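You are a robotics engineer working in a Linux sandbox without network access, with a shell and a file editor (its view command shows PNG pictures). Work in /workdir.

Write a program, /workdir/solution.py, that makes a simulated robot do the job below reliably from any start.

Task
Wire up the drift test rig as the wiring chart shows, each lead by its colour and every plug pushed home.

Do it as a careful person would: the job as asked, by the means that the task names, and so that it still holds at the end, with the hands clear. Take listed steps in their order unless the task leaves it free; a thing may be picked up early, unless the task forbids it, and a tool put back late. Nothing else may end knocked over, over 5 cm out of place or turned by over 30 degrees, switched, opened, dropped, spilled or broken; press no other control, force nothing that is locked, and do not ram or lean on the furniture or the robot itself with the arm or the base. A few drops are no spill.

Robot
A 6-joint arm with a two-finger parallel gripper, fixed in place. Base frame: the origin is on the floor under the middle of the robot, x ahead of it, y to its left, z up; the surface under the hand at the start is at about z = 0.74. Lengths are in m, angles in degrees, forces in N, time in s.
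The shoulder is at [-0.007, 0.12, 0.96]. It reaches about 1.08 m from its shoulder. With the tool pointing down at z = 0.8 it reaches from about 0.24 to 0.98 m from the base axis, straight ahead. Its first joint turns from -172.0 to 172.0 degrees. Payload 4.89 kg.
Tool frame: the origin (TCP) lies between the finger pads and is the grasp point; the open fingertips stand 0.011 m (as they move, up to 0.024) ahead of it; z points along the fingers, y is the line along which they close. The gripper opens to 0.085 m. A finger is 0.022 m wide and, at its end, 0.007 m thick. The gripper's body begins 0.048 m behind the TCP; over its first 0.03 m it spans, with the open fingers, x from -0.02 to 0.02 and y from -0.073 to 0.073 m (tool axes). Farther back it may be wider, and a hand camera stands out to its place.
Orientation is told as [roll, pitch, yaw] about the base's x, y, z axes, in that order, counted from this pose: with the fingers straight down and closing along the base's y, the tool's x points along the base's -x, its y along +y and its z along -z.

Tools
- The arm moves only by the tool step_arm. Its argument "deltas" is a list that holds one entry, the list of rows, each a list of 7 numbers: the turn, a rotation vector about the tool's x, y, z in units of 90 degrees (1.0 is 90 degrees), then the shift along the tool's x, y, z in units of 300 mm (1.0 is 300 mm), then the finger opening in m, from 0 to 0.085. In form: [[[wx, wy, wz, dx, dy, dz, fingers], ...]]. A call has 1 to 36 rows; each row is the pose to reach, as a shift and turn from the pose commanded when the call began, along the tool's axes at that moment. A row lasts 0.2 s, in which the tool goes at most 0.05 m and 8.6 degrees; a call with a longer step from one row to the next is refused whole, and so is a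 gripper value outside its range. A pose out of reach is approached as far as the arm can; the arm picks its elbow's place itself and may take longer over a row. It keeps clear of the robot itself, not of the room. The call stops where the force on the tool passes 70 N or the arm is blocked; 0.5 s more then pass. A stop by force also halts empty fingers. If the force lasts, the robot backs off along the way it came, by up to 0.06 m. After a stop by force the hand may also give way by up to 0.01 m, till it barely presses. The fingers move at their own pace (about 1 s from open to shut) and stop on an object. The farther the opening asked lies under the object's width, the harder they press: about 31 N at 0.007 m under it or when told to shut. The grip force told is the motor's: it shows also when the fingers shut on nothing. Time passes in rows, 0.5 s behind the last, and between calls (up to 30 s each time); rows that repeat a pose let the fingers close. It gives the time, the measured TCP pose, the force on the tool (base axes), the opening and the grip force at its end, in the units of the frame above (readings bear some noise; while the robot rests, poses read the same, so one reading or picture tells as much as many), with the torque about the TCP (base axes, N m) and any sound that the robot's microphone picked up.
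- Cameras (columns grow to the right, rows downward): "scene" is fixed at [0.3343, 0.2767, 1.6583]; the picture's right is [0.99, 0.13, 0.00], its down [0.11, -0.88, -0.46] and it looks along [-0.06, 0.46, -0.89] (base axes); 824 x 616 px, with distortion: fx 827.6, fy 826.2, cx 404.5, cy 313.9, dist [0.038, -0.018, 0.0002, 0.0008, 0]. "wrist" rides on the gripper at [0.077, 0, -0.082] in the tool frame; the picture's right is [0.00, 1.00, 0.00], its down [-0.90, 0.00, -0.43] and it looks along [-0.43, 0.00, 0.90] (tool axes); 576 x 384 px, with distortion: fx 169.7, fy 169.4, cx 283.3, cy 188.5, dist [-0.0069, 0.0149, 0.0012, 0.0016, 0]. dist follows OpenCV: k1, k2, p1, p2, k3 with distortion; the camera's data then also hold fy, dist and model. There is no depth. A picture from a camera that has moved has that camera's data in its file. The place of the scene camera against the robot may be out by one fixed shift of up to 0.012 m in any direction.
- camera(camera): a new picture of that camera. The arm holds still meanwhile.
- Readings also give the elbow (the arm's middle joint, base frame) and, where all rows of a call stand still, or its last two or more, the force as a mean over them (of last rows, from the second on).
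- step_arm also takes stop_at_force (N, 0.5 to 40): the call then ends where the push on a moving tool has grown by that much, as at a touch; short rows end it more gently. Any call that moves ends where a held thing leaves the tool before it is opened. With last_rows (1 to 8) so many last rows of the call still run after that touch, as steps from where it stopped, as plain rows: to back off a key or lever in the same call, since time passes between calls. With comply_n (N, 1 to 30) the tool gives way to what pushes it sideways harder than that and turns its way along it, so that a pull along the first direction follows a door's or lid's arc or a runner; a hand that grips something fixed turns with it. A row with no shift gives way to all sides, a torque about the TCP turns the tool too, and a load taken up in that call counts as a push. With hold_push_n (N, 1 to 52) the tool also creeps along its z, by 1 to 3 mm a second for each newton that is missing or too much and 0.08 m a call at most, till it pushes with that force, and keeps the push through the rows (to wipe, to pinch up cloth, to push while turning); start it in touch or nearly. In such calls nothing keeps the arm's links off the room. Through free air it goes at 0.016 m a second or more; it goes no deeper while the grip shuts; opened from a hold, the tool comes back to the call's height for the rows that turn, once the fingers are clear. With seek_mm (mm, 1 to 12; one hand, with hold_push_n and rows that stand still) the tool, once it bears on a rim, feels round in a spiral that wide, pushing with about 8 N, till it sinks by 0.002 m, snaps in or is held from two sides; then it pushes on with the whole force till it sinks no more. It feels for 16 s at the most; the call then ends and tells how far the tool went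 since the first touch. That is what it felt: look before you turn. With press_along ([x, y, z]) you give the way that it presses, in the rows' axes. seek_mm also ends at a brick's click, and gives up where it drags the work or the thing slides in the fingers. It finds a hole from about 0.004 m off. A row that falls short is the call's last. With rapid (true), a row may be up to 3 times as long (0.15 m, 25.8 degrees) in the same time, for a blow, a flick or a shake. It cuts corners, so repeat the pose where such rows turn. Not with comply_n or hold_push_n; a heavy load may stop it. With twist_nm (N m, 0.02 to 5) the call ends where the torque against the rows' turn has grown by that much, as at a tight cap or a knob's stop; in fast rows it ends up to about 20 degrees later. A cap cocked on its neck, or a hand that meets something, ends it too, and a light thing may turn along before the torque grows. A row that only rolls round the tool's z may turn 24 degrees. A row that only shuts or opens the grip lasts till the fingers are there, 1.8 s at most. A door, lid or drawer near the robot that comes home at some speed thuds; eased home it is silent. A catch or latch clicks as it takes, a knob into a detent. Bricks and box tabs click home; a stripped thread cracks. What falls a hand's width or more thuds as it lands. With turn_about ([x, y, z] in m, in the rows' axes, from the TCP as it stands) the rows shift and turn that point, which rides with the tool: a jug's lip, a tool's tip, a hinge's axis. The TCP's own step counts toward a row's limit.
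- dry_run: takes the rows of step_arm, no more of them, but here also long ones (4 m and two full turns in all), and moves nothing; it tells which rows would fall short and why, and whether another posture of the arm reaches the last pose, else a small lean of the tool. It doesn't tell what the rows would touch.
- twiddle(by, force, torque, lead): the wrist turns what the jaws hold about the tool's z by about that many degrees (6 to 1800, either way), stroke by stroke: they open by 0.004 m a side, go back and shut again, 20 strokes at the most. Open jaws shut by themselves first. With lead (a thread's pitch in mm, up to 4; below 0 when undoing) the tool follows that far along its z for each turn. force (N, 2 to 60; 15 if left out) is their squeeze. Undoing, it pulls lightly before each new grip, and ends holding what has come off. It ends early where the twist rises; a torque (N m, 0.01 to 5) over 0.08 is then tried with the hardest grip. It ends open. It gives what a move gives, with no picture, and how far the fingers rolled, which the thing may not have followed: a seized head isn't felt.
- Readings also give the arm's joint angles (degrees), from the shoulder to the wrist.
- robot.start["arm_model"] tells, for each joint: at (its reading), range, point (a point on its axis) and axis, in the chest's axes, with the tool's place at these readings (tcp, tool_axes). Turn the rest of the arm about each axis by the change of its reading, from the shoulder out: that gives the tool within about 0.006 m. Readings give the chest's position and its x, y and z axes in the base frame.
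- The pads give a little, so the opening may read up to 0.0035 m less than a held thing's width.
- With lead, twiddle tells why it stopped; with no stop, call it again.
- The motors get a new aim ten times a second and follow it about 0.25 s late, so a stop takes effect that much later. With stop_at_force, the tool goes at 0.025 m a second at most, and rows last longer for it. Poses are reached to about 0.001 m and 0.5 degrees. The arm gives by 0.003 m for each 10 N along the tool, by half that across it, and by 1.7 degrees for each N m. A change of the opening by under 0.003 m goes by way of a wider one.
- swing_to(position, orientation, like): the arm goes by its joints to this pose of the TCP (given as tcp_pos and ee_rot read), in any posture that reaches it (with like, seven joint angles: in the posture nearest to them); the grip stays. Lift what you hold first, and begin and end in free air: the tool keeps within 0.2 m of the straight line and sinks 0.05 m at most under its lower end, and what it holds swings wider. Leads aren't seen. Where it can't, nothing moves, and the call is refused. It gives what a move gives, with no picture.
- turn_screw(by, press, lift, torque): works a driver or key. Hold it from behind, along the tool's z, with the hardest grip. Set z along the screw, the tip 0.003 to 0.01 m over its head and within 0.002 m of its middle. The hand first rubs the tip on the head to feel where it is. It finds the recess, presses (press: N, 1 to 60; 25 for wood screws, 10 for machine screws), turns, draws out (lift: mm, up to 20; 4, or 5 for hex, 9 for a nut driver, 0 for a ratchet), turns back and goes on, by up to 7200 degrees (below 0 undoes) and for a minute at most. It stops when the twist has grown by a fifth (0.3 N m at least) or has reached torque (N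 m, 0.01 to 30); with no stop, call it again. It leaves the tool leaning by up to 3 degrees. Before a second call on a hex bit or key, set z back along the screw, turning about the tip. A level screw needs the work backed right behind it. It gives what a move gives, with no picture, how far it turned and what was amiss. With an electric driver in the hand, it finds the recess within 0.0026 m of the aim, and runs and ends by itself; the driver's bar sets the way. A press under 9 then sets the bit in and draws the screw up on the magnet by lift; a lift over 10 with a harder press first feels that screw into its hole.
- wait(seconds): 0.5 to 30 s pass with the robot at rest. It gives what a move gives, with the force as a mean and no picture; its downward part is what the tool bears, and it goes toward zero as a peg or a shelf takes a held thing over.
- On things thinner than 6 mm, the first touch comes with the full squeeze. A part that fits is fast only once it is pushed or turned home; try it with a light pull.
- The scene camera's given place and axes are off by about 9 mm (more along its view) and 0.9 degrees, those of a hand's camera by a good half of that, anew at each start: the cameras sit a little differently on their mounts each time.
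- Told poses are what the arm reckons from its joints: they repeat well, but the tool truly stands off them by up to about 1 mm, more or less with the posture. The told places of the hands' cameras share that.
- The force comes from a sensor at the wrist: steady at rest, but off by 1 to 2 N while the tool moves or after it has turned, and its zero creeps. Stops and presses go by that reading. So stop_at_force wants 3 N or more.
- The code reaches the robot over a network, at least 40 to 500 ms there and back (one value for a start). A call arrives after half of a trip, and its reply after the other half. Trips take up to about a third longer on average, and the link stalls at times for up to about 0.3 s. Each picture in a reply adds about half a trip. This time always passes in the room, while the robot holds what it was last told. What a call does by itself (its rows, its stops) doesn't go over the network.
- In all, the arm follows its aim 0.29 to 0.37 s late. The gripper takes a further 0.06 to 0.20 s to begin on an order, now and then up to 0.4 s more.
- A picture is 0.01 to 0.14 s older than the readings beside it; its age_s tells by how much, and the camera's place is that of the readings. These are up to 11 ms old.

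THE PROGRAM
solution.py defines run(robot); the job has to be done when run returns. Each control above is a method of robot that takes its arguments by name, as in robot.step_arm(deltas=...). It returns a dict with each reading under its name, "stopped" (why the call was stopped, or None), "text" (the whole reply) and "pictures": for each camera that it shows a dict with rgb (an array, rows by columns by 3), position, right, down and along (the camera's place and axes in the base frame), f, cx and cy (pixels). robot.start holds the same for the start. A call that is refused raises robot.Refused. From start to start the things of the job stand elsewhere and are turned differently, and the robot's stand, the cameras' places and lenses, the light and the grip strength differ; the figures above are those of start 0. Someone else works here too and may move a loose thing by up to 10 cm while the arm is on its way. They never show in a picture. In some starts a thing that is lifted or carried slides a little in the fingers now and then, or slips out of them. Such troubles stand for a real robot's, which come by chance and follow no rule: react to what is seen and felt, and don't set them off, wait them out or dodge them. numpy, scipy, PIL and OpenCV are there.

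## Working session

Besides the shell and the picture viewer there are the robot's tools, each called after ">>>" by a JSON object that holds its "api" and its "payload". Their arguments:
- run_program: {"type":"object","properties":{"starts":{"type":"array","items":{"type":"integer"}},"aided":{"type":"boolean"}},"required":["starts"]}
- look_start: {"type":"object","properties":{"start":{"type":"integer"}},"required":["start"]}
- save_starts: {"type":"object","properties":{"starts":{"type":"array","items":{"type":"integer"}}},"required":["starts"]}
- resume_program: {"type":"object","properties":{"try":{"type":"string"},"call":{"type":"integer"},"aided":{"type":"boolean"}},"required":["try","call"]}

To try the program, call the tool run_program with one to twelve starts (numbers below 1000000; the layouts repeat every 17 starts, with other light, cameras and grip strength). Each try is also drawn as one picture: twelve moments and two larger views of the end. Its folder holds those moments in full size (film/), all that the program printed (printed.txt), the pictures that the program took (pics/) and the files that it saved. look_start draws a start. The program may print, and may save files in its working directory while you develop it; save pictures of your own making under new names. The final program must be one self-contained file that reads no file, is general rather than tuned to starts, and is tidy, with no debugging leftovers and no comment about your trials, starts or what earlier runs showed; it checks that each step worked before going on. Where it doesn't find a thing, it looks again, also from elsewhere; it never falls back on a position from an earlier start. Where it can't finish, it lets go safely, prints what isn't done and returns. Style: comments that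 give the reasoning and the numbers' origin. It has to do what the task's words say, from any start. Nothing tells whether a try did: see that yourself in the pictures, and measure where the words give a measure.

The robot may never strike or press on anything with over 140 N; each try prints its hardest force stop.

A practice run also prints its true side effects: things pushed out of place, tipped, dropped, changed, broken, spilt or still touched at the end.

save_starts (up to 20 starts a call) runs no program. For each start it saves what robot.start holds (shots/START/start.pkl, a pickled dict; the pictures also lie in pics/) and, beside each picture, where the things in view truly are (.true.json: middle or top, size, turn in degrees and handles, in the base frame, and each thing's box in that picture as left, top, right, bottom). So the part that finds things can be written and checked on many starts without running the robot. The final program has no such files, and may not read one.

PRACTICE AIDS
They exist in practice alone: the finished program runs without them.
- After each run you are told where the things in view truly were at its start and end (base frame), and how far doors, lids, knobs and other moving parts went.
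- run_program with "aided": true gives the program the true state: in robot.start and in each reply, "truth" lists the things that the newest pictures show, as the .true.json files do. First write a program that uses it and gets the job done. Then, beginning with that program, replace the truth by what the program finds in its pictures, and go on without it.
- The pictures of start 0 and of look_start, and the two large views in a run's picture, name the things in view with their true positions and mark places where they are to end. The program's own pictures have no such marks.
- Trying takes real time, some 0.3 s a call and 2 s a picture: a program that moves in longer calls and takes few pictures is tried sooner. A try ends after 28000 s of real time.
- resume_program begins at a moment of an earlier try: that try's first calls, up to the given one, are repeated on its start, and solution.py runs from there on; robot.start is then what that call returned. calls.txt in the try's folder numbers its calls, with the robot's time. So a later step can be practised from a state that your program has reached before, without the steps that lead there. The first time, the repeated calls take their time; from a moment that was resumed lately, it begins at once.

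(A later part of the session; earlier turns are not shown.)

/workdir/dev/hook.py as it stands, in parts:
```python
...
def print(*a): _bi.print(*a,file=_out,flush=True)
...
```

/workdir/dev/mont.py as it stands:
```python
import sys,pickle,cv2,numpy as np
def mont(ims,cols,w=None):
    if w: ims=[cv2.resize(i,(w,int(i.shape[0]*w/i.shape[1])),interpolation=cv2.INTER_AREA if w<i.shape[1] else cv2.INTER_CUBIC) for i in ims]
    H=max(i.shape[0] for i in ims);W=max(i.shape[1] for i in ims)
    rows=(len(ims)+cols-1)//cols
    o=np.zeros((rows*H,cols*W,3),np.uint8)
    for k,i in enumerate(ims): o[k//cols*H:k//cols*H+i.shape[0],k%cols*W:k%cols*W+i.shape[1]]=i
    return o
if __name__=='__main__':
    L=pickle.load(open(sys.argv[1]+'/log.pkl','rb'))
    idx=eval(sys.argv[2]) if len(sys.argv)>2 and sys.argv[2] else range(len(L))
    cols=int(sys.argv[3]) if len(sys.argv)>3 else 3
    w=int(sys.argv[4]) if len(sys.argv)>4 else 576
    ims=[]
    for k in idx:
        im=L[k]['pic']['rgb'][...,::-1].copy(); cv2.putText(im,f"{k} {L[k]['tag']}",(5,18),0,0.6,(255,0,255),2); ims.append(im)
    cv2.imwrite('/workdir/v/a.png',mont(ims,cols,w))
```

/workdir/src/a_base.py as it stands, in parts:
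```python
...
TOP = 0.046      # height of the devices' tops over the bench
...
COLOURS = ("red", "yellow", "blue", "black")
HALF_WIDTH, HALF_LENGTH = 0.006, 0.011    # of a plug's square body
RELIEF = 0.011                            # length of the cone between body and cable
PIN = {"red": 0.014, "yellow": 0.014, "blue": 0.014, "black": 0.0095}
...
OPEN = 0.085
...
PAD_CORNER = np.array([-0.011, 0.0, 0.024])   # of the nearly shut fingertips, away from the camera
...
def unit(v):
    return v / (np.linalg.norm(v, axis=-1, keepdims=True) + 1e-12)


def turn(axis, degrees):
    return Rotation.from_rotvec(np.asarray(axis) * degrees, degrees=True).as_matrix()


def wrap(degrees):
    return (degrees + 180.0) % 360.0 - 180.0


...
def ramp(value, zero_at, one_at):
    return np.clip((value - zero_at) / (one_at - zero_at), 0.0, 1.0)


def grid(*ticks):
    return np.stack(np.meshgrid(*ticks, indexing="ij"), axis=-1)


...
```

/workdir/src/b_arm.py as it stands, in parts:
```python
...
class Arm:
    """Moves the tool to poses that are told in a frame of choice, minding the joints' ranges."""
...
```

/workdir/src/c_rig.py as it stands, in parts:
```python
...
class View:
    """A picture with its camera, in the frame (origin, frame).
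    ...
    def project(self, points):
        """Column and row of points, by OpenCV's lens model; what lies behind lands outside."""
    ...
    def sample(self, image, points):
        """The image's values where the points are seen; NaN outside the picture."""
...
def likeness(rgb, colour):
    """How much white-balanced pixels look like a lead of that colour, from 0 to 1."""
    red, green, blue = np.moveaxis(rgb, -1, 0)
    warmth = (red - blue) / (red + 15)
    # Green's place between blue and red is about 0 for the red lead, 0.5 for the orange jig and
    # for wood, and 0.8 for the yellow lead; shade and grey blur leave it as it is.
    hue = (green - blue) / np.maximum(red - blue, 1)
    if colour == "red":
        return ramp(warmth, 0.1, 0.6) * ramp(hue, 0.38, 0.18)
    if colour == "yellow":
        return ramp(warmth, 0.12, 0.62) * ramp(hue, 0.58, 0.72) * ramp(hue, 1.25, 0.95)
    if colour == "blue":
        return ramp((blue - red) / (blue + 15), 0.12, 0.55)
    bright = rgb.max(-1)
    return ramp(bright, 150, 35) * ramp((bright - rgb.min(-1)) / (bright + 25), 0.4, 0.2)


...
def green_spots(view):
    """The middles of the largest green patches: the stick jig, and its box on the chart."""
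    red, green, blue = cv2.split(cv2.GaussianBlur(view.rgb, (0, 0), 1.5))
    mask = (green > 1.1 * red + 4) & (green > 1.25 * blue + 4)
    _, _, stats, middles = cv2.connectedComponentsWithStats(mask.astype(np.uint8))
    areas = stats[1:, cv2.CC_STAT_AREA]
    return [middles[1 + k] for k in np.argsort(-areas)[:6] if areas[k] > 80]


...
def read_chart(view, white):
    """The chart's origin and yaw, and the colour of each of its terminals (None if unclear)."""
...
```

View /workdir/v/a.png

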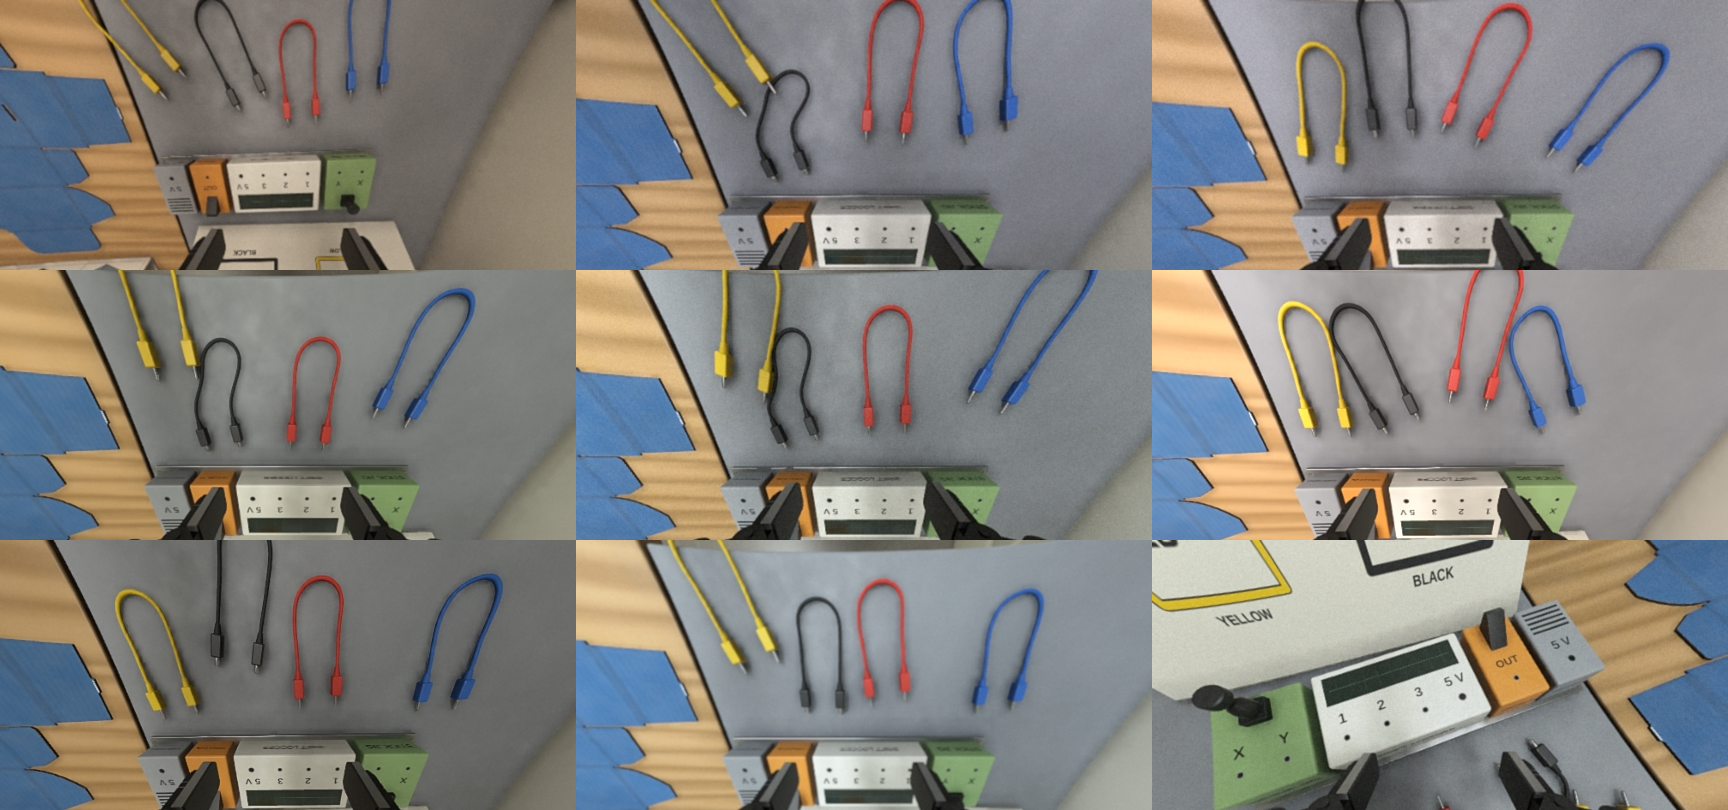

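```bash
cd /workdir; python3 - <<'EOF'
s=open('src/c_rig.py').read()
s=s.replace('''    red, green, blue = cv2.split(cv2.GaussianBlur(view.rgb, (0, 0), 1.5))
    mask = (green > 1.1 * red + 4) & (green > 1.25 * blue + 4)
''','''    red, green, blue = cv2.split(np.log(cv2.GaussianBlur(view.rgb, (0, 0), 1.5) + 20))
    # Most of the room is about grey, so the picture's medians tell the camera's colour cast.
    mask = ((green - red > np.median(green - red) + 0.11)
            & (green - blue > np.median(green - blue) + 0.12))
''')
s=s.replace('''    bright = rgb.max(-1)
    return ramp(bright, 150, 35) * ramp((bright - rgb.min(-1)) / (bright + 25), 0.4, 0.2)
''','''    bright = np.maximum(np.maximum(red, green), blue)
    grey = ramp((bright - np.minimum(np.minimum(red, green), blue)) / (bright + 25), 0.42, 0.18)
    return grey * ramp(np.log((bright + 10) / 45), 1.4, 0.0)
''')
open('src/c_rig.py','w').write(s)
EOF
cat > src/d_plug.py <<'EOF'
# ---------------------------------------------------------------------------------------------
# Finding plugs

# A plug's frame: the origin is the middle of its body, z runs along the pin.
Plug = namedtuple("Plug", "colour middle axes score")

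# The rig's black parts as boxes (low corner, high corner): stick, display and trigger.
BLACK_PARTS = np.array([[(0.036, -0.034, TOP), (0.064, -0.006, 0.083)],
                        [(0.034, -0.207, TOP), (0.064, -0.076, TOP)],
                        [(0.034, -0.261, TOP), (0.068, -0.239, 0.070)]])


def corners(box):
    return grid(*np.transpose(box)).reshape(-1, 3)


def hand_boxes(opening):
    """The hand as boxes in the tool frame; the first two are the pads."""
    tip = PAD_CORNER[2] - 0.013 * (opening / OPEN) ** 2.5   # the fingers swing back as they open
    inner = opening / 2
    finger = [[(-0.011, inner, tip - 0.038), (0.011, inner + 0.007, tip)],
              [(-0.008, inner + 0.007, tip - 0.038), (0.008, inner + 0.015, tip - 0.004)],
              [(-0.020, inner - 0.002, -0.048), (0.020, inner + 0.034, tip - 0.036)]]
    boxes = [np.sort(np.multiply(box, (1, side, 1)), axis=0) for box in finger for side in (1, -1)]
    return np.array(boxes + [[(-0.020, -0.068, -0.078), (0.020, 0.068, -0.048)],    # palm
                             [(-0.040, -0.040, -0.170), (0.040, 0.040, -0.078)],    # body
                             [(-0.058, -0.058, -0.300), (0.058, 0.058, -0.170)],    # wrist
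                             [(-0.058, -0.017, -0.113), (-0.040, 0.017, -0.074)],   # connector
                             [(0.040, -0.015, -0.113), (0.100, 0.015, -0.074)]])    # camera


class Sight(View):
    """A picture of the wrist camera with a map of each lead's colour; NaN where it can't tell."""

    def __init__(self, picture, mount, arm, white):
        super().__init__(picture, mount, arm.origin, arm.frame)
        # The camera sets its exposure anew for each picture; the bench is scaled to mid grey.
        bench = grid(np.arange(-0.2, -0.03, 0.01), np.arange(-0.33, 0.1, 0.01), [0.0])
        greys = self.sample(self.rgb, bench).mean(-1)
        greys = greys[greys > 60]
        rgb = self.rgb / np.float32(white * (np.median(greys) / 125 if greys.size > 30 else 1))
        self.maps = {colour: likeness(rgb, colour) for colour in COLOURS}
        self.maps["black"][self._covered(corners(box) for box in BLACK_PARTS)] = np.nan
        hand = self._covered(arm.place + corners(box) @ arm.axes.T
                             for box in hand_boxes(arm.width)[:7])
        for image in self.maps.values():
            image[hand] = np.nan

    def _covered(self, solids):
        mask = np.zeros(self.rgb.shape[:2], np.uint8)
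        for points in solids:
            if ((points - self.eye) @ self.axes[:, 2]).min() > 0.01:
                cv2.fillConvexPoly(mask, cv2.convexHull(self.project(points).astype(np.int32)), 1)
        return cv2.dilate(mask, np.ones((5, 5), np.uint8)) > 0


def carve(sights, colour, points, least):
    """Those points that have the colour in every sight that shows them, and in two at least."""
    shown = np.zeros(len(points))
    for sight in sights:
        value = sight.sample(sight.maps[colour], points)
        keep = ~(value < least)
        points, shown = points[keep], (shown + np.isfinite(value))[keep]
    return points[shown >= 2]


def thick_spots(sights, colour, points, count):
    """Places where all sights show a lump as thick as a plug: not a cable, not a wide patch."""
    points = carve(sights, colour, points, 0.35)
    ring = np.radians(np.arange(0, 360, 45))[:, None, None].astype(np.float32)
    total, shown = np.zeros((2, len(points)))
    for sight in sights:
        ray = unit(points - sight.eye.astype(np.float32))
        side = unit(np.cross(ray, sight.axes[:, 1].astype(np.float32)))
        spokes = np.cos(ring) * side + np.sin(ring) * np.cross(ray, side)
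        inside = sight.sample(sight.maps[colour], points + 0.004 * spokes)
        outside = sight.sample(sight.maps[colour], points + 0.012 * spokes)
        lump = np.sort(inside, axis=0)[:4].mean(0) - np.fmax(outside[:4], outside[4:]).min(0)
        total += np.nan_to_num(lump)
        shown += np.isfinite(lump)
    score = total / (shown + 1)
    spots = []
    while len(spots) < count and score.max(initial=0) > 0.08:
        spots.append(points[score.argmax()])
        score[np.linalg.norm(points - spots[-1], axis=1) < 0.017] = 0
    return spots


def plug_outline():
    """Points for testing a plug's outline: place, direction, radius and two faces' normals.

    An edge of the body, rounded by 1 mm, is on the outline where just one of its faces is seen.
    The relief and the first 10 mm of cable are round: they have no faces and are always on it.
    """
    core = np.array([HALF_WIDTH, HALF_WIDTH, HALF_LENGTH]) - 0.001
    rows = []
    for one, other, along, stations in ((X, Y, Z, (-0.008, -0.003, 0.003, 0.008)),
                                        (X, Z, Y, (-0.0038, 0.0038)), (Y, Z, X, (-0.0038, 0.0038))):
        for a, b, station in itertools.product((-1, 1), (-1, 1), stations):
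            rows.append((core * (a * one + b * other) + station * along, along, 0.001,
                         a * one, b * other))
    for back, radius in ((0.004, 0.0035), (0.008, 0.003), (0.014, 0.002), (0.02, 0.002)):
        rows += [(-(HALF_LENGTH + back) * Z, a * Z, radius, 0 * Z, 0 * Z) for a in (-1, 1)]
    return [np.array(column, np.float32) for column in zip(*rows)]


OUTLINE = plug_outline()


def outline_scores(sights, colour, middles, axes, gap):
    """For many poses: by how much the colour drops from gap pixels inside to as many outside."""
    place, along, radius, one, other = OUTLINE
    middles, axes = middles.astype(np.float32)[:, None], axes.astype(np.float32)
    total = weights = 0.0
    for sight in sights:
        to_eye = (sight.eye.astype(np.float32) - middles) @ axes - place
        distance = np.linalg.norm(to_eye, axis=-1)
        normal = np.cross(along, to_eye)
        length = np.linalg.norm(normal, axis=-1) + 1e-9
        normal /= np.where((normal * (one + other)).sum(-1) < 0, -length, length)[..., None]
        on_outline = (to_eye * one).sum(-1) * (to_eye * other).sum(-1) <= 0
        reach = distance * float(gap / sight.picture["f"])
        offsets = np.stack([np.maximum(radius - reach, -abs(one).sum(-1)), radius + reach])
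        inside, outside = sight.sample(
            sight.maps[colour], middles + (place + offsets[..., None] * normal) @ axes.mT)
        weight = on_outline * np.isfinite(inside - outside) * length / distance
        total = total + (weight * np.nan_to_num(inside - outside)).sum(-1)
        weights = weights + weight.sum(-1)
    # One sight weighs about 21: a pose that fewer than two sights show is marked down.
    return total / np.maximum(weights, 36)


def fit_plug(sights, colour, spot, random):
    """The best plug pose near a spot: try all attitudes, then close in by cross-entropy."""
    middles = spot + random.normal(0, 0.002, (2500, 3))
    axes = Rotation.random(len(middles), random).as_matrix()
    scores = outline_scores(sights, colour, middles, axes, 2.5)

    def close_in(middle, attitude_now, spread, gaps):
        mean, cover = np.zeros(6), np.diag(np.repeat([0.002, 0.2], 3) * spread) ** 2
        for gap in gaps:
            tried = random.multivariate_normal(mean, cover, 160)
            turned = attitude_now @ Rotation.from_rotvec(tried[:, 3:]).as_matrix()
            result = outline_scores(sights, colour, middle + tried[:, :3], turned, gap)
            best = tried[np.argsort(-result)[:24]]
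            cover = 0.3 * cover + 0.7 * (best - mean).T @ (best - mean) / len(best)
            mean = best.mean(0)
        return Plug(colour, middle + mean[:3],
                    attitude_now @ Rotation.from_rotvec(mean[3:]).as_matrix(), result.max())

    # The body alone fits either way round, so three starts at least 40 degrees apart are followed.
    rough = []
    for _ in range(3):
        k = scores.argmax()
        rough.append(close_in(middles[k], axes[k], 1.0, (2.5, 2.0, 2.0, 1.5, 1.5)))
        scores[axes[:, :, 2] @ axes[k, :, 2] > 0.77] = -1
    plug = max(rough, key=lambda found: found.score)
    return close_in(plug.middle, plug.axes, 0.4, [1.3] * 9)


def find_plugs(sights, colour, low, high, count):
    """The plugs of a colour within a box, at most count of them, the surest first."""
    points = grid(*[np.arange(a, b, 0.004, dtype=np.float32) for a, b in zip(low, high)])
    random = np.random.default_rng(0)
    fits = [fit_plug(sights, colour, spot, random)
            for spot in thick_spots(sights, colour, points.reshape(-1, 3), count + 3)]
    plugs = []
    for plug in sorted(fits, key=lambda found: -found.score):
        if all(np.linalg.norm(plug.middle - other.middle) > 0.011 for other in plugs):
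            plugs.append(plug)
    return plugs


EOF
cat > dev/common.py <<'EOF'
import pickle,json,time,sys,glob; sys.path.insert(0,'/workdir/dev')
from mont import mont
for f in sorted(glob.glob('/workdir/src/*.py')): exec(open(f).read())
np.set_printoptions(precision=3,suppress=True,linewidth=200)
class _R: pass
_r=_R(); _r.start=pickle.load(open('/workdir/shots/0/start.pkl','rb'))
def fake_arm(l,o,y):
    a=Arm(_r); a.reading=l['o']; a.origin=o; a.frame=turn(Z,y); return a
def draw(s,plugs,scale=1):
    im=cv2.resize(s.rgb.astype(np.uint8)[...,::-1],None,fx=scale,fy=scale,interpolation=cv2.INTER_CUBIC)
    for p in plugs:
        C=corners([(-.006,-.006,-.011),(.006,.006,.011)]); C=np.r_[C,[[0,0,0.011],[0,0,0.011+PIN[p.colour]]]]
        uv=((s.project(p.middle+C@p.axes.T)+0.5)*scale-0.5)
        for i,j in [(i,j) for i in range(8) for j in range(i) if bin(i^j).count('1')==1]+[(8,9)]:
            cv2.line(im,tuple((uv[i]*16).astype(int)),tuple((uv[j]*16).astype(int)),(0,255,0),1,cv2.LINE_AA,4)
    return im
def crop(s,p,r=30,scale=4):
    im=cv2.copyMakeBorder(draw(s,[p],scale),*[r*scale]*4,0); c=np.clip(s.project(p.middle),0,(575,383)); x,y=(c*scale).astype(int)
    return im[y:y+2*r*scale,x:x+2*r*scale]
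EOF
cat > dev/t_plug.py <<'EOF'
exec(open('/workdir/dev/common.py').read())
for st in [3,4,9,11,13,16,27]:
    L=pickle.load(open(f'runs/006_start{st}/log.pkl','rb')); o,y,m=pickle.load(open(f'runs/006_start{st}/cal.pkl','rb'))
    v=View(L[0]['pic'],m,o,turn(Z,y)); w=np.median(v.sample(v.rgb,grid([-0.012,0.008],np.arange(-0.2,-0.08,0.005),[TOP])).reshape(-1,3),0)/(220,220,215); w/=w.mean()
    S=[Sight(l['pic'],m,fake_arm(l,o,y),w) for l in L]
    print(st,w,read_chart(S[7],w))
    T={tuple(t['centre']):t for l in L for t in l['truth'] if 'plug' in t['name']}.values()
    for c in COLOURS:
        t=time.time(); P=find_plugs(S[:4],c,(-0.3,-0.48,0.006),(0.09,0.16,0.09),2); out=[]
        for p in P[:3]:
            q=min((x for x in T if x['name'].startswith(c)),key=lambda x:np.linalg.norm((x['centre']-o)@turn(Z,y)-p.middle))
            d=turn(Z,q['yaw']+90-y)[:,0]; mid=(q['centre']-o)@turn(Z,y)+d*(RELIEF-PIN[c])/2; a=p.axes[:,2]
            e=(p.middle-mid)*1000
            out.append(f"{p.score:.2f} "+(f"{e.round(1)} y{wrap(np.degrees(np.arctan2(a[1],a[0]))-(q['yaw']+90-y)):.0f} p{np.degrees(np.arcsin(a[2])):.0f} r{np.degrees(np.arcsin(min(abs(p.axes[2,:2])))):.0f}" if np.linalg.norm(e)<8 else 'x'))
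        print('  ',c[:3],round(time.time()-t,1),' | '.join(out))
EOF
python3 dev/t_plug.py
```

```text
3 [1.006 0.999 0.996] (array([ 0.116, -0.068,  0.   ]), np.float64(-3.0), ['red', 'yellow', 'red', 'yellow', 'blue', 'black', 'blue', 'black'])
   red 1.0 0.77 [-0.7 -1.5 -0.2] y-1 p4 r5 | 0.76 [-0.8 -0.4 -0.6] y0 p1 r2 | 0.67 x
   yel 0.9 0.84 [-0.9 -1.2 -0.1] y-0 p4 r13 | 0.84 [-1.6 -1.4 -0.2] y-0 p3 r9
   blu 1.0 0.87 [-1.4 -1.1 -1.1] y2 p-2 r18 | 0.84 [-1.5 -1.  -0.5] y1 p1 r8 | 0.39 x
   bla 0.9 0.45 [-0.3 -1.5 -1.3] y-1 p3 r4 | 0.44 x | 0.43 [-1.3 -1.1 -1.9] y-1 p0 r0
4 [1.022 0.995 0.983] (array([ 0.129, -0.132,  0.   ]), np.float64(0.75), ['red', 'yellow', 'red', 'yellow', 'blue', 'black', 'blue', 'black'])
   red 0.9 0.75 [-0.6  0.4 -0.4] y0 p2 r4 | 0.74 [-0.7  1.  -0.3] y-0 p3 r4 | 0.60 x
   yel 0.9 0.82 [-1.1  0.5 -0. ] y-1 p2 r42 | 0.81 [-1.1  0.2 -0.4] y0 p1 r17 | 0.33 x
   blu 0.9 0.82 [-1.3  0.8 -0.9] y1 p0 r6 | 0.80 [-0.6  0.6 -0.7] y0 p-0 r4 | 0.21 x
   bla 0.9 0.42 [-0.9  0.8 -1.1] y0 p1 r17 | 0.40 [-0.5  0.  -1.2] y0 p2 r6 | 0.39 x
9 [1.031 1.021 0.948] (array([ 0.117, -0.098,  0.   ]), np.float64(2.25), ['red', 'yellow', 'red', 'yellow', 'blue', 'black', 'blue', 'black'])
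   red 0.7 0.81 [-0.3 -0.2  0.5] y-1 p2 r1 | 0.80 [-0.9 -0.1  0.5] y-0 p1 r1
   yel 0.9 0.87 [-0.4 -0.9  0.5] y1 p4 r13 | 0.85 [-0.5  0.   0.8] y1 p3 r9 | 0.55 x
   blu 0.9 0.86 [-0.1  0.5 -0.1] y-0 p1 r17 | 0.84 [ 0.3 -0.4  0.3] y-1 p2 r7 | 0.43 x
   bla 0.9 0.48 [-1.5 -0.2  0.8] y-0 p4 r7 | 0.46 [-1.   0.1 -0.7] y-0 p1 r9 | 0.42 x
11 [0.999 1.017 0.984] (array([ 0.115, -0.113,  0.   ]), np.float64(-2.5), ['red', 'yellow', 'red', 'yellow', 'blue', 'black', 'blue', 'black'])
   red 0.7 0.80 [-1.9 -0.9 -0.1] y-0 p2 r5 | 0.78 [-2.5 -0.6 -0.3] y1 p1 r2
   yel 0.9 0.87 [-1.6 -0.2 -0. ] y-1 p-1 r18 | 0.82 [-2.   1.1  1.3] y0 p2 r43 | 0.60 x
   blu 1.0 0.88 [-2.3 -0.2 -0.3] y-0 p1 r20 | 0.86 [-1.9 -0.1 -0.7] y-0 p1 r10 | 0.39 x
   bla 0.9 0.48 [-1.9 -0.7 -1.8] y-2 p-1 r3 | 0.43 [-2.6 -1.3 -0.9] y-0 p2 r29 | 0.40 x
13 [1.045 1.001 0.954] (array([ 0.118, -0.106,  0.   ]), np.float64(4.0), ['red', 'yellow', 'red', 'yellow', 'blue', 'black', 'blue', 'black'])
   red 0.9 0.80 [-0.2 -0.5  0.1] y1 p3 r14 | 0.80 [-0.4 -1.3  0.6] y-1 p4 r7 | 0.52 x
   yel 0.8 0.81 [-0.5 -1.4 -0.3] y-2 p-0 r21 | 0.80 [-1.  -1.1 -0.4] y-0 p0 r12
   blu 1.0 0.88 [-0.8 -1.1  0.3] y1 p0 r12 | 0.85 [-1.5 -1.7  1.1] y-0 p0 r4 | 0.40 x
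   bla 0.9 0.46 [-0.6 -1.4 -1.2] y1 p2 r5 | 0.46 [ 0.  -1.3 -1.1] y0 p2 r0 | 0.38 x
16 [1.034 1.016 0.95 ] (array([ 0.125, -0.119,  0.   ]), np.float64(3.0), ['red', 'yellow', 'red', 'yellow', 'blue', 'black', 'blue', 'black'])
   red 0.7 0.84 [-1.1 -0.5  0.1] y-0 p2 r0 | 0.83 [-1.  -1.  -0.2] y-0 p1 r1
   yel 0.9 0.87 [-1.6 -0.7 -0.3] y-2 p-2 r21 | 0.83 [-1.  -0.8 -0.3] y-0 p-0 r9 | 0.46 x
   blu 0.9 0.90 [-1.3  0.1 -1. ] y2 p-1 r31 | 0.90 [-0.8  0.1 -0.9] y1 p-1 r17 | 0.42 x
   bla 0.9 0.44 [-1.2  0.1 -0.8] y1 p3 r4 | 0.43 [ 0.1 -0.6  0.1] y-1 p5 r19 | 0.41 x
27 [0.98  1.009 1.011] (array([ 0.12 , -0.071,  0.   ]), np.float64(0.0), ['red', 'yellow', 'red', 'yellow', 'blue', 'black', 'blue', 'black'])
   red 0.8 0.76 [-0.9 -2.3 -0.6] y-0 p1 r7 | 0.72 [-1.7 -1.7 -0.6] y-0 p2 r4
   yel 0.9 0.79 [-1.5 -1.3 -1. ] y-1 p1 r17 | 0.76 [-0.9 -1.1 -0.2] y-1 p3 r34 | 0.49 x
   blu 1.0 0.86 [-1.8 -1.3 -0.8] y2 p-1 r25 | 0.82 [-1.4 -1.8 -1. ] y0 p1 r14 | 0.42 x
   bla 0.9 0.40 [-1.3 -1.7 -2.1] y-0 p-1 r2 | 0.39 x | 0.36 [-1.4 -1.  -1.8] y-1 p-1 r6
```

```bash
cd /workdir; cat > dev/t_fp.py <<'EOF'
exec(open('/workdir/dev/common.py').read())
ims=[]
for st in [3,9,27]:
    L=pickle.load(open(f'runs/006_start{st}/log.pkl','rb')); o,y,m=pickle.load(open(f'runs/006_start{st}/cal.pkl','rb'))
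    S=[Sight(l['pic'],m,fake_arm(l,o,y),np.ones(3)) for l in L]
    for c in ['black','red']:
        P=find_plugs(S[:4],c,(-0.3,-0.48,0.006),(0.09,0.16,0.09),2)
        for p in (P[:4] if c=='black' else P[2:3]):
            print(st,c,round(p.score,2),p.middle); ims+=[crop(s,p,20,4) for s in S[:4]]
cv2.imwrite('v/a.png',mont(ims,8))
EOF
python3 dev/t_fp.py
```

```text
3 black 0.45 [-0.07  -0.276  0.005]
3 black 0.44 [ 0.046 -0.064  0.046]
3 black 0.43 [-0.08  -0.231  0.004]
3 black 0.4 [ 0.032 -0.064  0.047]
3 red 0.68 [-0.236 -0.119  0.012]
9 black 0.44 [-0.074 -0.262  0.006]
9 black 0.43 [-0.079 -0.217  0.006]
9 black 0.39 [-0.146 -0.256  0.001]
9 black 0.39 [ 0.038 -0.065  0.044]
9 red 0.39 [-0.102 -0.093  0.006]
27 black 0.4 [-0.088 -0.226  0.004]
27 black 0.39 [ 0.031 -0.06   0.048]
27 black 0.36 [-0.087 -0.18   0.004]
27 black 0.29 [-0.011 -0.059  0.038]
```

View /workdir/v/a.png

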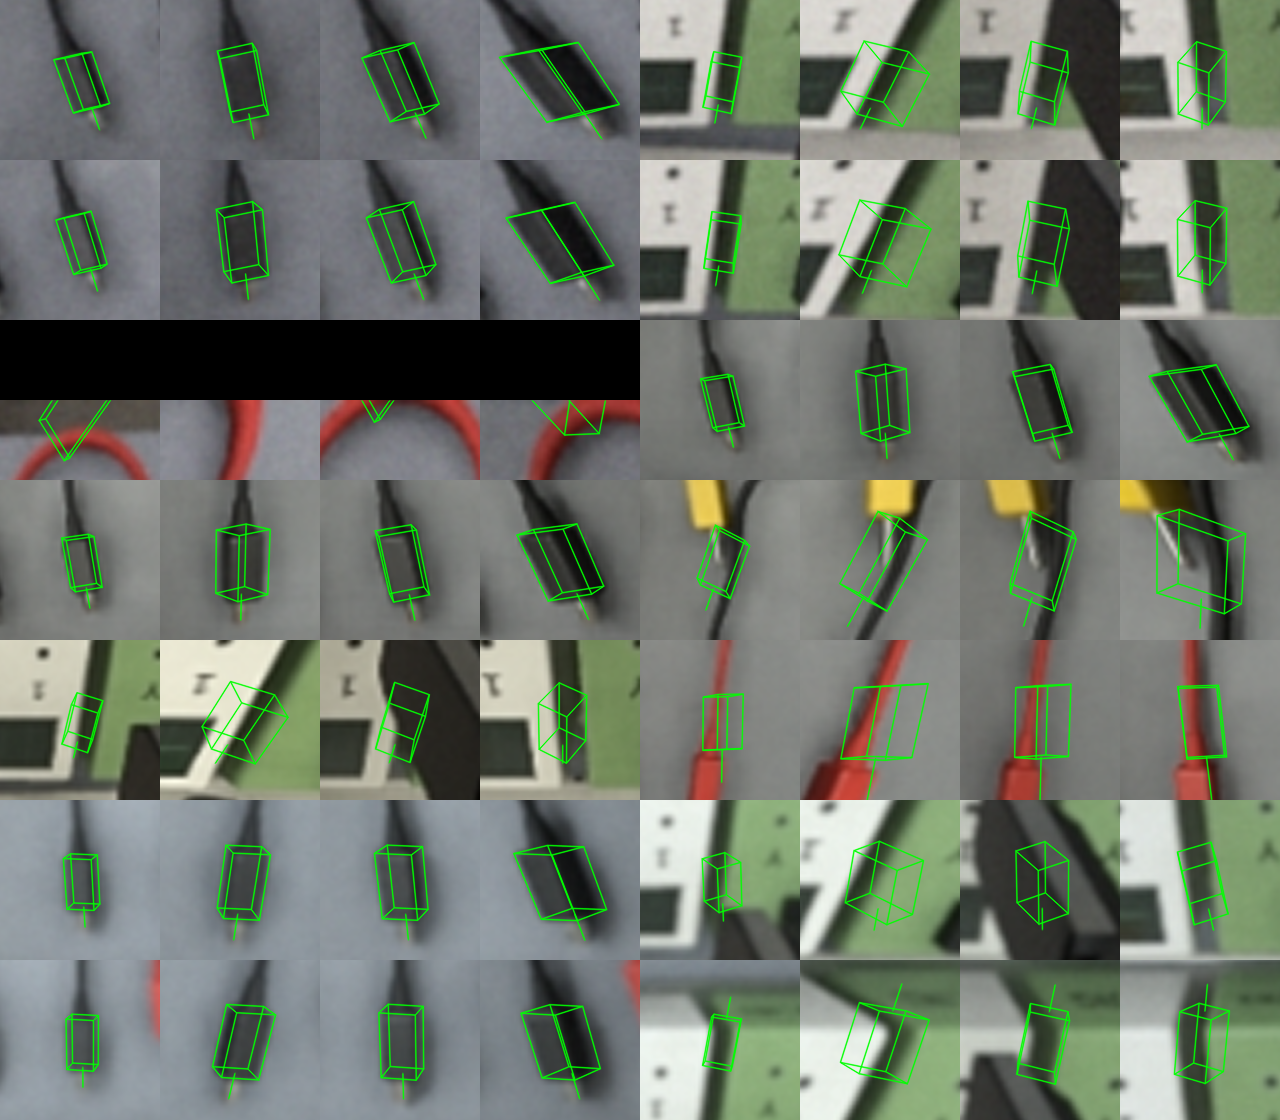

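```bash
cd /workdir; python3 - <<'EOF'
s=open('src/d_plug.py').read()
i=s.index('def outline_scores'); j=s.index('def find_plugs')
s=s[:i]+'''def outline_scores(sights, colour, middles, axes, gap, swell=0.0):
    """For many poses: along how much of the outline the colour drops from inside to outside.

    It is read gap pixels to either side. swell is how many pixels blur has widened the patch by.
    """
    place, along, radius, one, other = OUTLINE
    middles, axes = middles.astype(np.float32)[:, None], axes.astype(np.float32)
    pixels = np.float32(np.reshape([-gap, gap], (2, 1, 1)) + np.reshape(swell, (-1, 1)))
    # Black differs from the shaded bench by about a third of what the colours do.
    clear_drop = 0.28 if colour == "black" else 0.7
    total = weights = 1e-9
    for sight in sights:
        to_eye = (sight.eye.astype(np.float32) - middles) @ axes - place
        distance = np.linalg.norm(to_eye, axis=-1)
        normal = np.cross(along, to_eye)
        length = np.linalg.norm(normal, axis=-1) + 1e-9
        normal /= np.where((normal * (one + other)).sum(-1) < 0, -length, length)[..., None]
        offsets = np.maximum(radius + pixels * distance / sight.picture["f"], -abs(one).sum(-1))
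        points = middles + (place + offsets[..., None] * normal) @ axes.swapaxes(1, 2)
        inside, outside = sight.sample(sight.maps[colour], points)
        drop = np.tanh((inside - outside) / clear_drop)
        weight = ((to_eye * one).sum(-1) * (to_eye * other).sum(-1) <= 0) * length / distance
        total = total + (weight * np.nan_to_num(drop)).sum(-1)
        # What is hidden counts a little against a pose, or hiding its misfits would pay.
        weights = weights + (weight * np.where(np.isnan(drop), 0.25, 1.0)).sum(-1)
    return total / weights


def fit_plug(sights, colour, spot, random):
    """The best plug pose near a spot: try all attitudes, then close in by cross-entropy."""
    def close_in(middle, start_axes, spread, gaps):
        mean, cover = np.zeros(7), np.diag(np.repeat(spread, (3, 3, 1))) ** 2
        for gap in gaps:
            tried = random.multivariate_normal(mean, cover, 200)
            turned = start_axes @ Rotation.from_rotvec(tried[:, 3:6]).as_matrix()
            result = outline_scores(sights, colour, middle + tried[:, :3], turned, gap,
                                    np.clip(tried[:, 6], -0.5, 1.0))
            best = tried[np.argsort(-result)[:28]]
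            cover = 0.3 * cover + 0.7 * (best - mean).T @ (best - mean) / len(best)
            mean = best.mean(0)
        return Plug(colour, middle + mean[:3],
                    start_axes @ Rotation.from_rotvec(mean[3:6]).as_matrix(), result.max())

    middles = spot + random.normal(0, 0.002, (2500, 3))
    axes = Rotation.random(len(middles), random).as_matrix()
    scores = outline_scores(sights, colour, middles, axes, 2.5)
    # The body alone fits either way round, so three starts at least 40 degrees apart are followed.
    rough = []
    for _ in range(3):
        k = scores.argmax()
        rough.append(close_in(middles[k], axes[k], (0.002, 0.2, 0.1), (2.5, 2.0, 2.0, 1.5, 1.5)))
        scores[axes[:, :, 2] @ axes[k, :, 2] > 0.77] = -1
    plug = max(rough, key=lambda found: found.score)
    plug = close_in(plug.middle, plug.axes, (0.0008, 0.1, 0.3), [1.5] * 3 + [1.0] * 9)
    return plug._replace(score=plug.score * solidity(sights, plug))


def solidity(sights, plug):
    """The share of the plug's body that has its colour; none if it would lie inside the rig."""
    inner = grid(*[(-0.003, 0.003)] * 2, (-0.008, -0.003, 0.003, 0.008)).reshape(-1, 3)
    inner = plug.middle + inner @ plug.axes.T
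    seen = np.array([sight.sample(sight.maps[plug.colour], inner) for sight in sights])
    if np.isfinite(seen).sum() < 1.5 * len(inner) or rig_clearance(inner).min() < -0.001:
        return 0.0
    return np.nanmean(ramp(seen, 0.1, 0.3))


'''+s[j:]
s=s.replace('''def hand_boxes''','''def box_distance(points, boxes):
    """The distance of each point (first index) from each box (second); below 0 inside."""
    beyond = np.maximum(boxes[:, 0] - points[:, None], points[:, None] - boxes[:, 1])
    return np.linalg.norm(np.maximum(beyond, 0), axis=-1) + np.minimum(beyond.max(-1), 0)


def rig_clearance(points):
    """How far each point is from the bench and the rig."""
    return np.minimum(box_distance(points, RIG_SOLIDS).min(1), points[:, 2])


def hand_boxes''')
s=s.replace('''

def corners(box)''','''# With the row of devices and the plate under it.
RIG_SOLIDS = np.r_[BLACK_PARTS, [[(-0.021, -0.334, 0), (0.069, 0.018, TOP)],
                                 [(-0.027, -0.345, 0), (0.075, 0.029, 0.005)]]]


def corners(box)''')
s=s.replace("(0.068, -0.239, 0.070)]])\n# With","(0.068, -0.239, 0.070)]])\n# With")
open('src/d_plug.py','w').write(s)
s=open('src/c_rig.py').read()
s=s.replace("ramp(warmth, 0.12, 0.62)","ramp(warmth, 0.15, 0.7)").replace("(blue + 15), 0.12, 0.55)","(blue + 15), 0.17, 0.6)")
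open('src/c_rig.py','w').write(s)
EOF
python3 dev/t_plug.py | grep -v array
```

```text
   red 1.2 0.72 [-0.8 -0.5 -0.4] y-0 p2 r4 | 0.72 [-0.8 -1.3 -0.4] y-1 p3 r0 | 0.00 x
   yel 1.2 0.71 [-2.  -1.7 -0.3] y-0 p3 r8 | 0.69 [-0.9 -1.3 -0.3] y0 p4 r15
   blu 1.2 0.75 [-1.3 -0.8 -1. ] y1 p-1 r8 | 0.75 [-1.5 -1.2 -1. ] y1 p1 r19 | 0.27 x
   bla 1.1 0.82 [-0.6 -1.4 -1.3] y-1 p1 r10 | 0.80 [-1.4 -1.1 -1.6] y-2 p-2 r0 | 0.00 x
   red 1.1 0.71 [-0.5  0.3 -0.3] y0 p1 r2 | 0.71 [-0.6  1.1 -0.2] y0 p2 r2 | 0.00 x
   yel 1.2 0.73 [-1.3  0.6 -0.2] y-1 p1 r30 | 0.70 [-1.1  0.1 -0.3] y0 p2 r18 | 0.16 x
   blu 1.2 0.74 [-0.5  0.9 -1.1] y0 p1 r19 | 0.72 [-1.2  1.  -1.3] y1 p-0 r31 | 0.00 x
   bla 1.1 0.78 [-0.8  0.6 -1.1] y0 p2 r6 | 0.76 [-0.6 -0.4 -0.8] y-0 p2 r24 | 0.00 x
   red 0.9 0.76 [-0.3 -0.1  0.5] y-1 p1 r2 | 0.75 [-0.9 -0.1  0.4] y-0 p1 r0
   yel 1.1 0.72 [-0.5 -0.1  0.4] y0 p3 r13 | 0.71 [-0.5 -1.2  0. ] y1 p4 r19 | 0.00 x
   blu 1.2 0.78 [-0.2  0.5 -0.4] y0 p1 r23 | 0.75 [ 0.2 -0.3 -0.1] y-1 p1 r14 | 0.38 x
   bla 1.2 0.86 [-0.8 -0.8 -0.5] y-2 p-2 r1 | 0.83 [-1.  -0.3 -0.3] y-1 p-2 r43 | 0.55 x
   red 0.9 0.74 [-1.9 -0.9 -0. ] y0 p2 r2 | 0.73 [-2.7 -0.5 -0.2] y1 p1 r3
   yel 1.1 0.72 [-1.8 -0.3 -0.3] y-1 p-1 r19 | 0.72 [-2.4  1.2  1.1] y-0 p3 r36
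   blu 1.2 0.77 [-1.9 -0.  -1. ] y-0 p1 r13 | 0.76 [-2.5  0.  -0.8] y-0 p1 r24 | 0.33 x
   bla 1.2 0.84 [-2.2 -0.7 -1.2] y-2 p-2 r3 | 0.80 [-2.  -1.1 -0.4] y-0 p0 r9 | 0.00 x
   red 1.2 0.74 [-0.3 -0.6 -0.3] y0 p1 r12 | 0.74 [-0.2 -1.2  0.5] y-1 p4 r1 | 0.00 x
   yel 0.9 0.71 [-0.9 -1.7 -0.7] y-2 p-1 r20 | 0.69 [-1.2 -1.  -0.2] y-1 p-0 r14
   blu 1.2 0.78 [-0.8 -1.  -0.1] y2 p-1 r13 | 0.75 [-1.4 -1.7  0.7] y-0 p0 r9 | 0.33 x
   bla 1.2 0.83 [-0.4 -1.4 -0.7] y-1 p-2 r0 | 0.82 [ 0.3 -1.3 -0.4] y0 p3 r17 | 0.00 x
   red 0.9 0.77 [-1.4 -0.5  0.1] y-0 p0 r0 | 0.76 [-1.3 -0.9 -0.1] y0 p-0 r4
   yel 1.1 0.76 [-2.2 -0.8 -0.6] y-2 p-2 r25 | 0.72 [-1.1 -0.8 -0.3] y-1 p-0 r14 | 0.19 x
   blu 1.1 0.81 [-1.1 -0.2 -0.6] y0 p-0 r19 | 0.76 [-1.3  0.2 -1. ] y1 p-1 r29 | 0.35 x
   bla 1.1 0.81 [-1.4 -0.2 -0.4] y1 p2 r6 | 0.72 [-0.5 -0.3 -1.1] y-0 p-2 r44 | 0.00 x
   red 0.9 0.71 [-0.9 -2.3 -0.4] y-0 p1 r2 | 0.69 [-1.8 -1.6 -0.3] y0 p2 r5
   yel 1.2 0.68 [-1.2 -1.2 -0.7] y-0 p4 r18 | 0.66 [-1.  -1.1 -0.5] y-1 p3 r10 | 0.20 x
   blu 1.2 0.75 [-1.5 -0.9 -1.3] y2 p-0 r28 | 0.75 [-1.5 -1.8 -0.9] y0 p-1 r21 | 0.37 x
   bla 1.2 0.79 [-1.6 -1.7 -1.7] y-1 p-1 r1 | 0.75 [-1.3 -0.9 -2. ] y-0 p-1 r2 | 0.37 x
```

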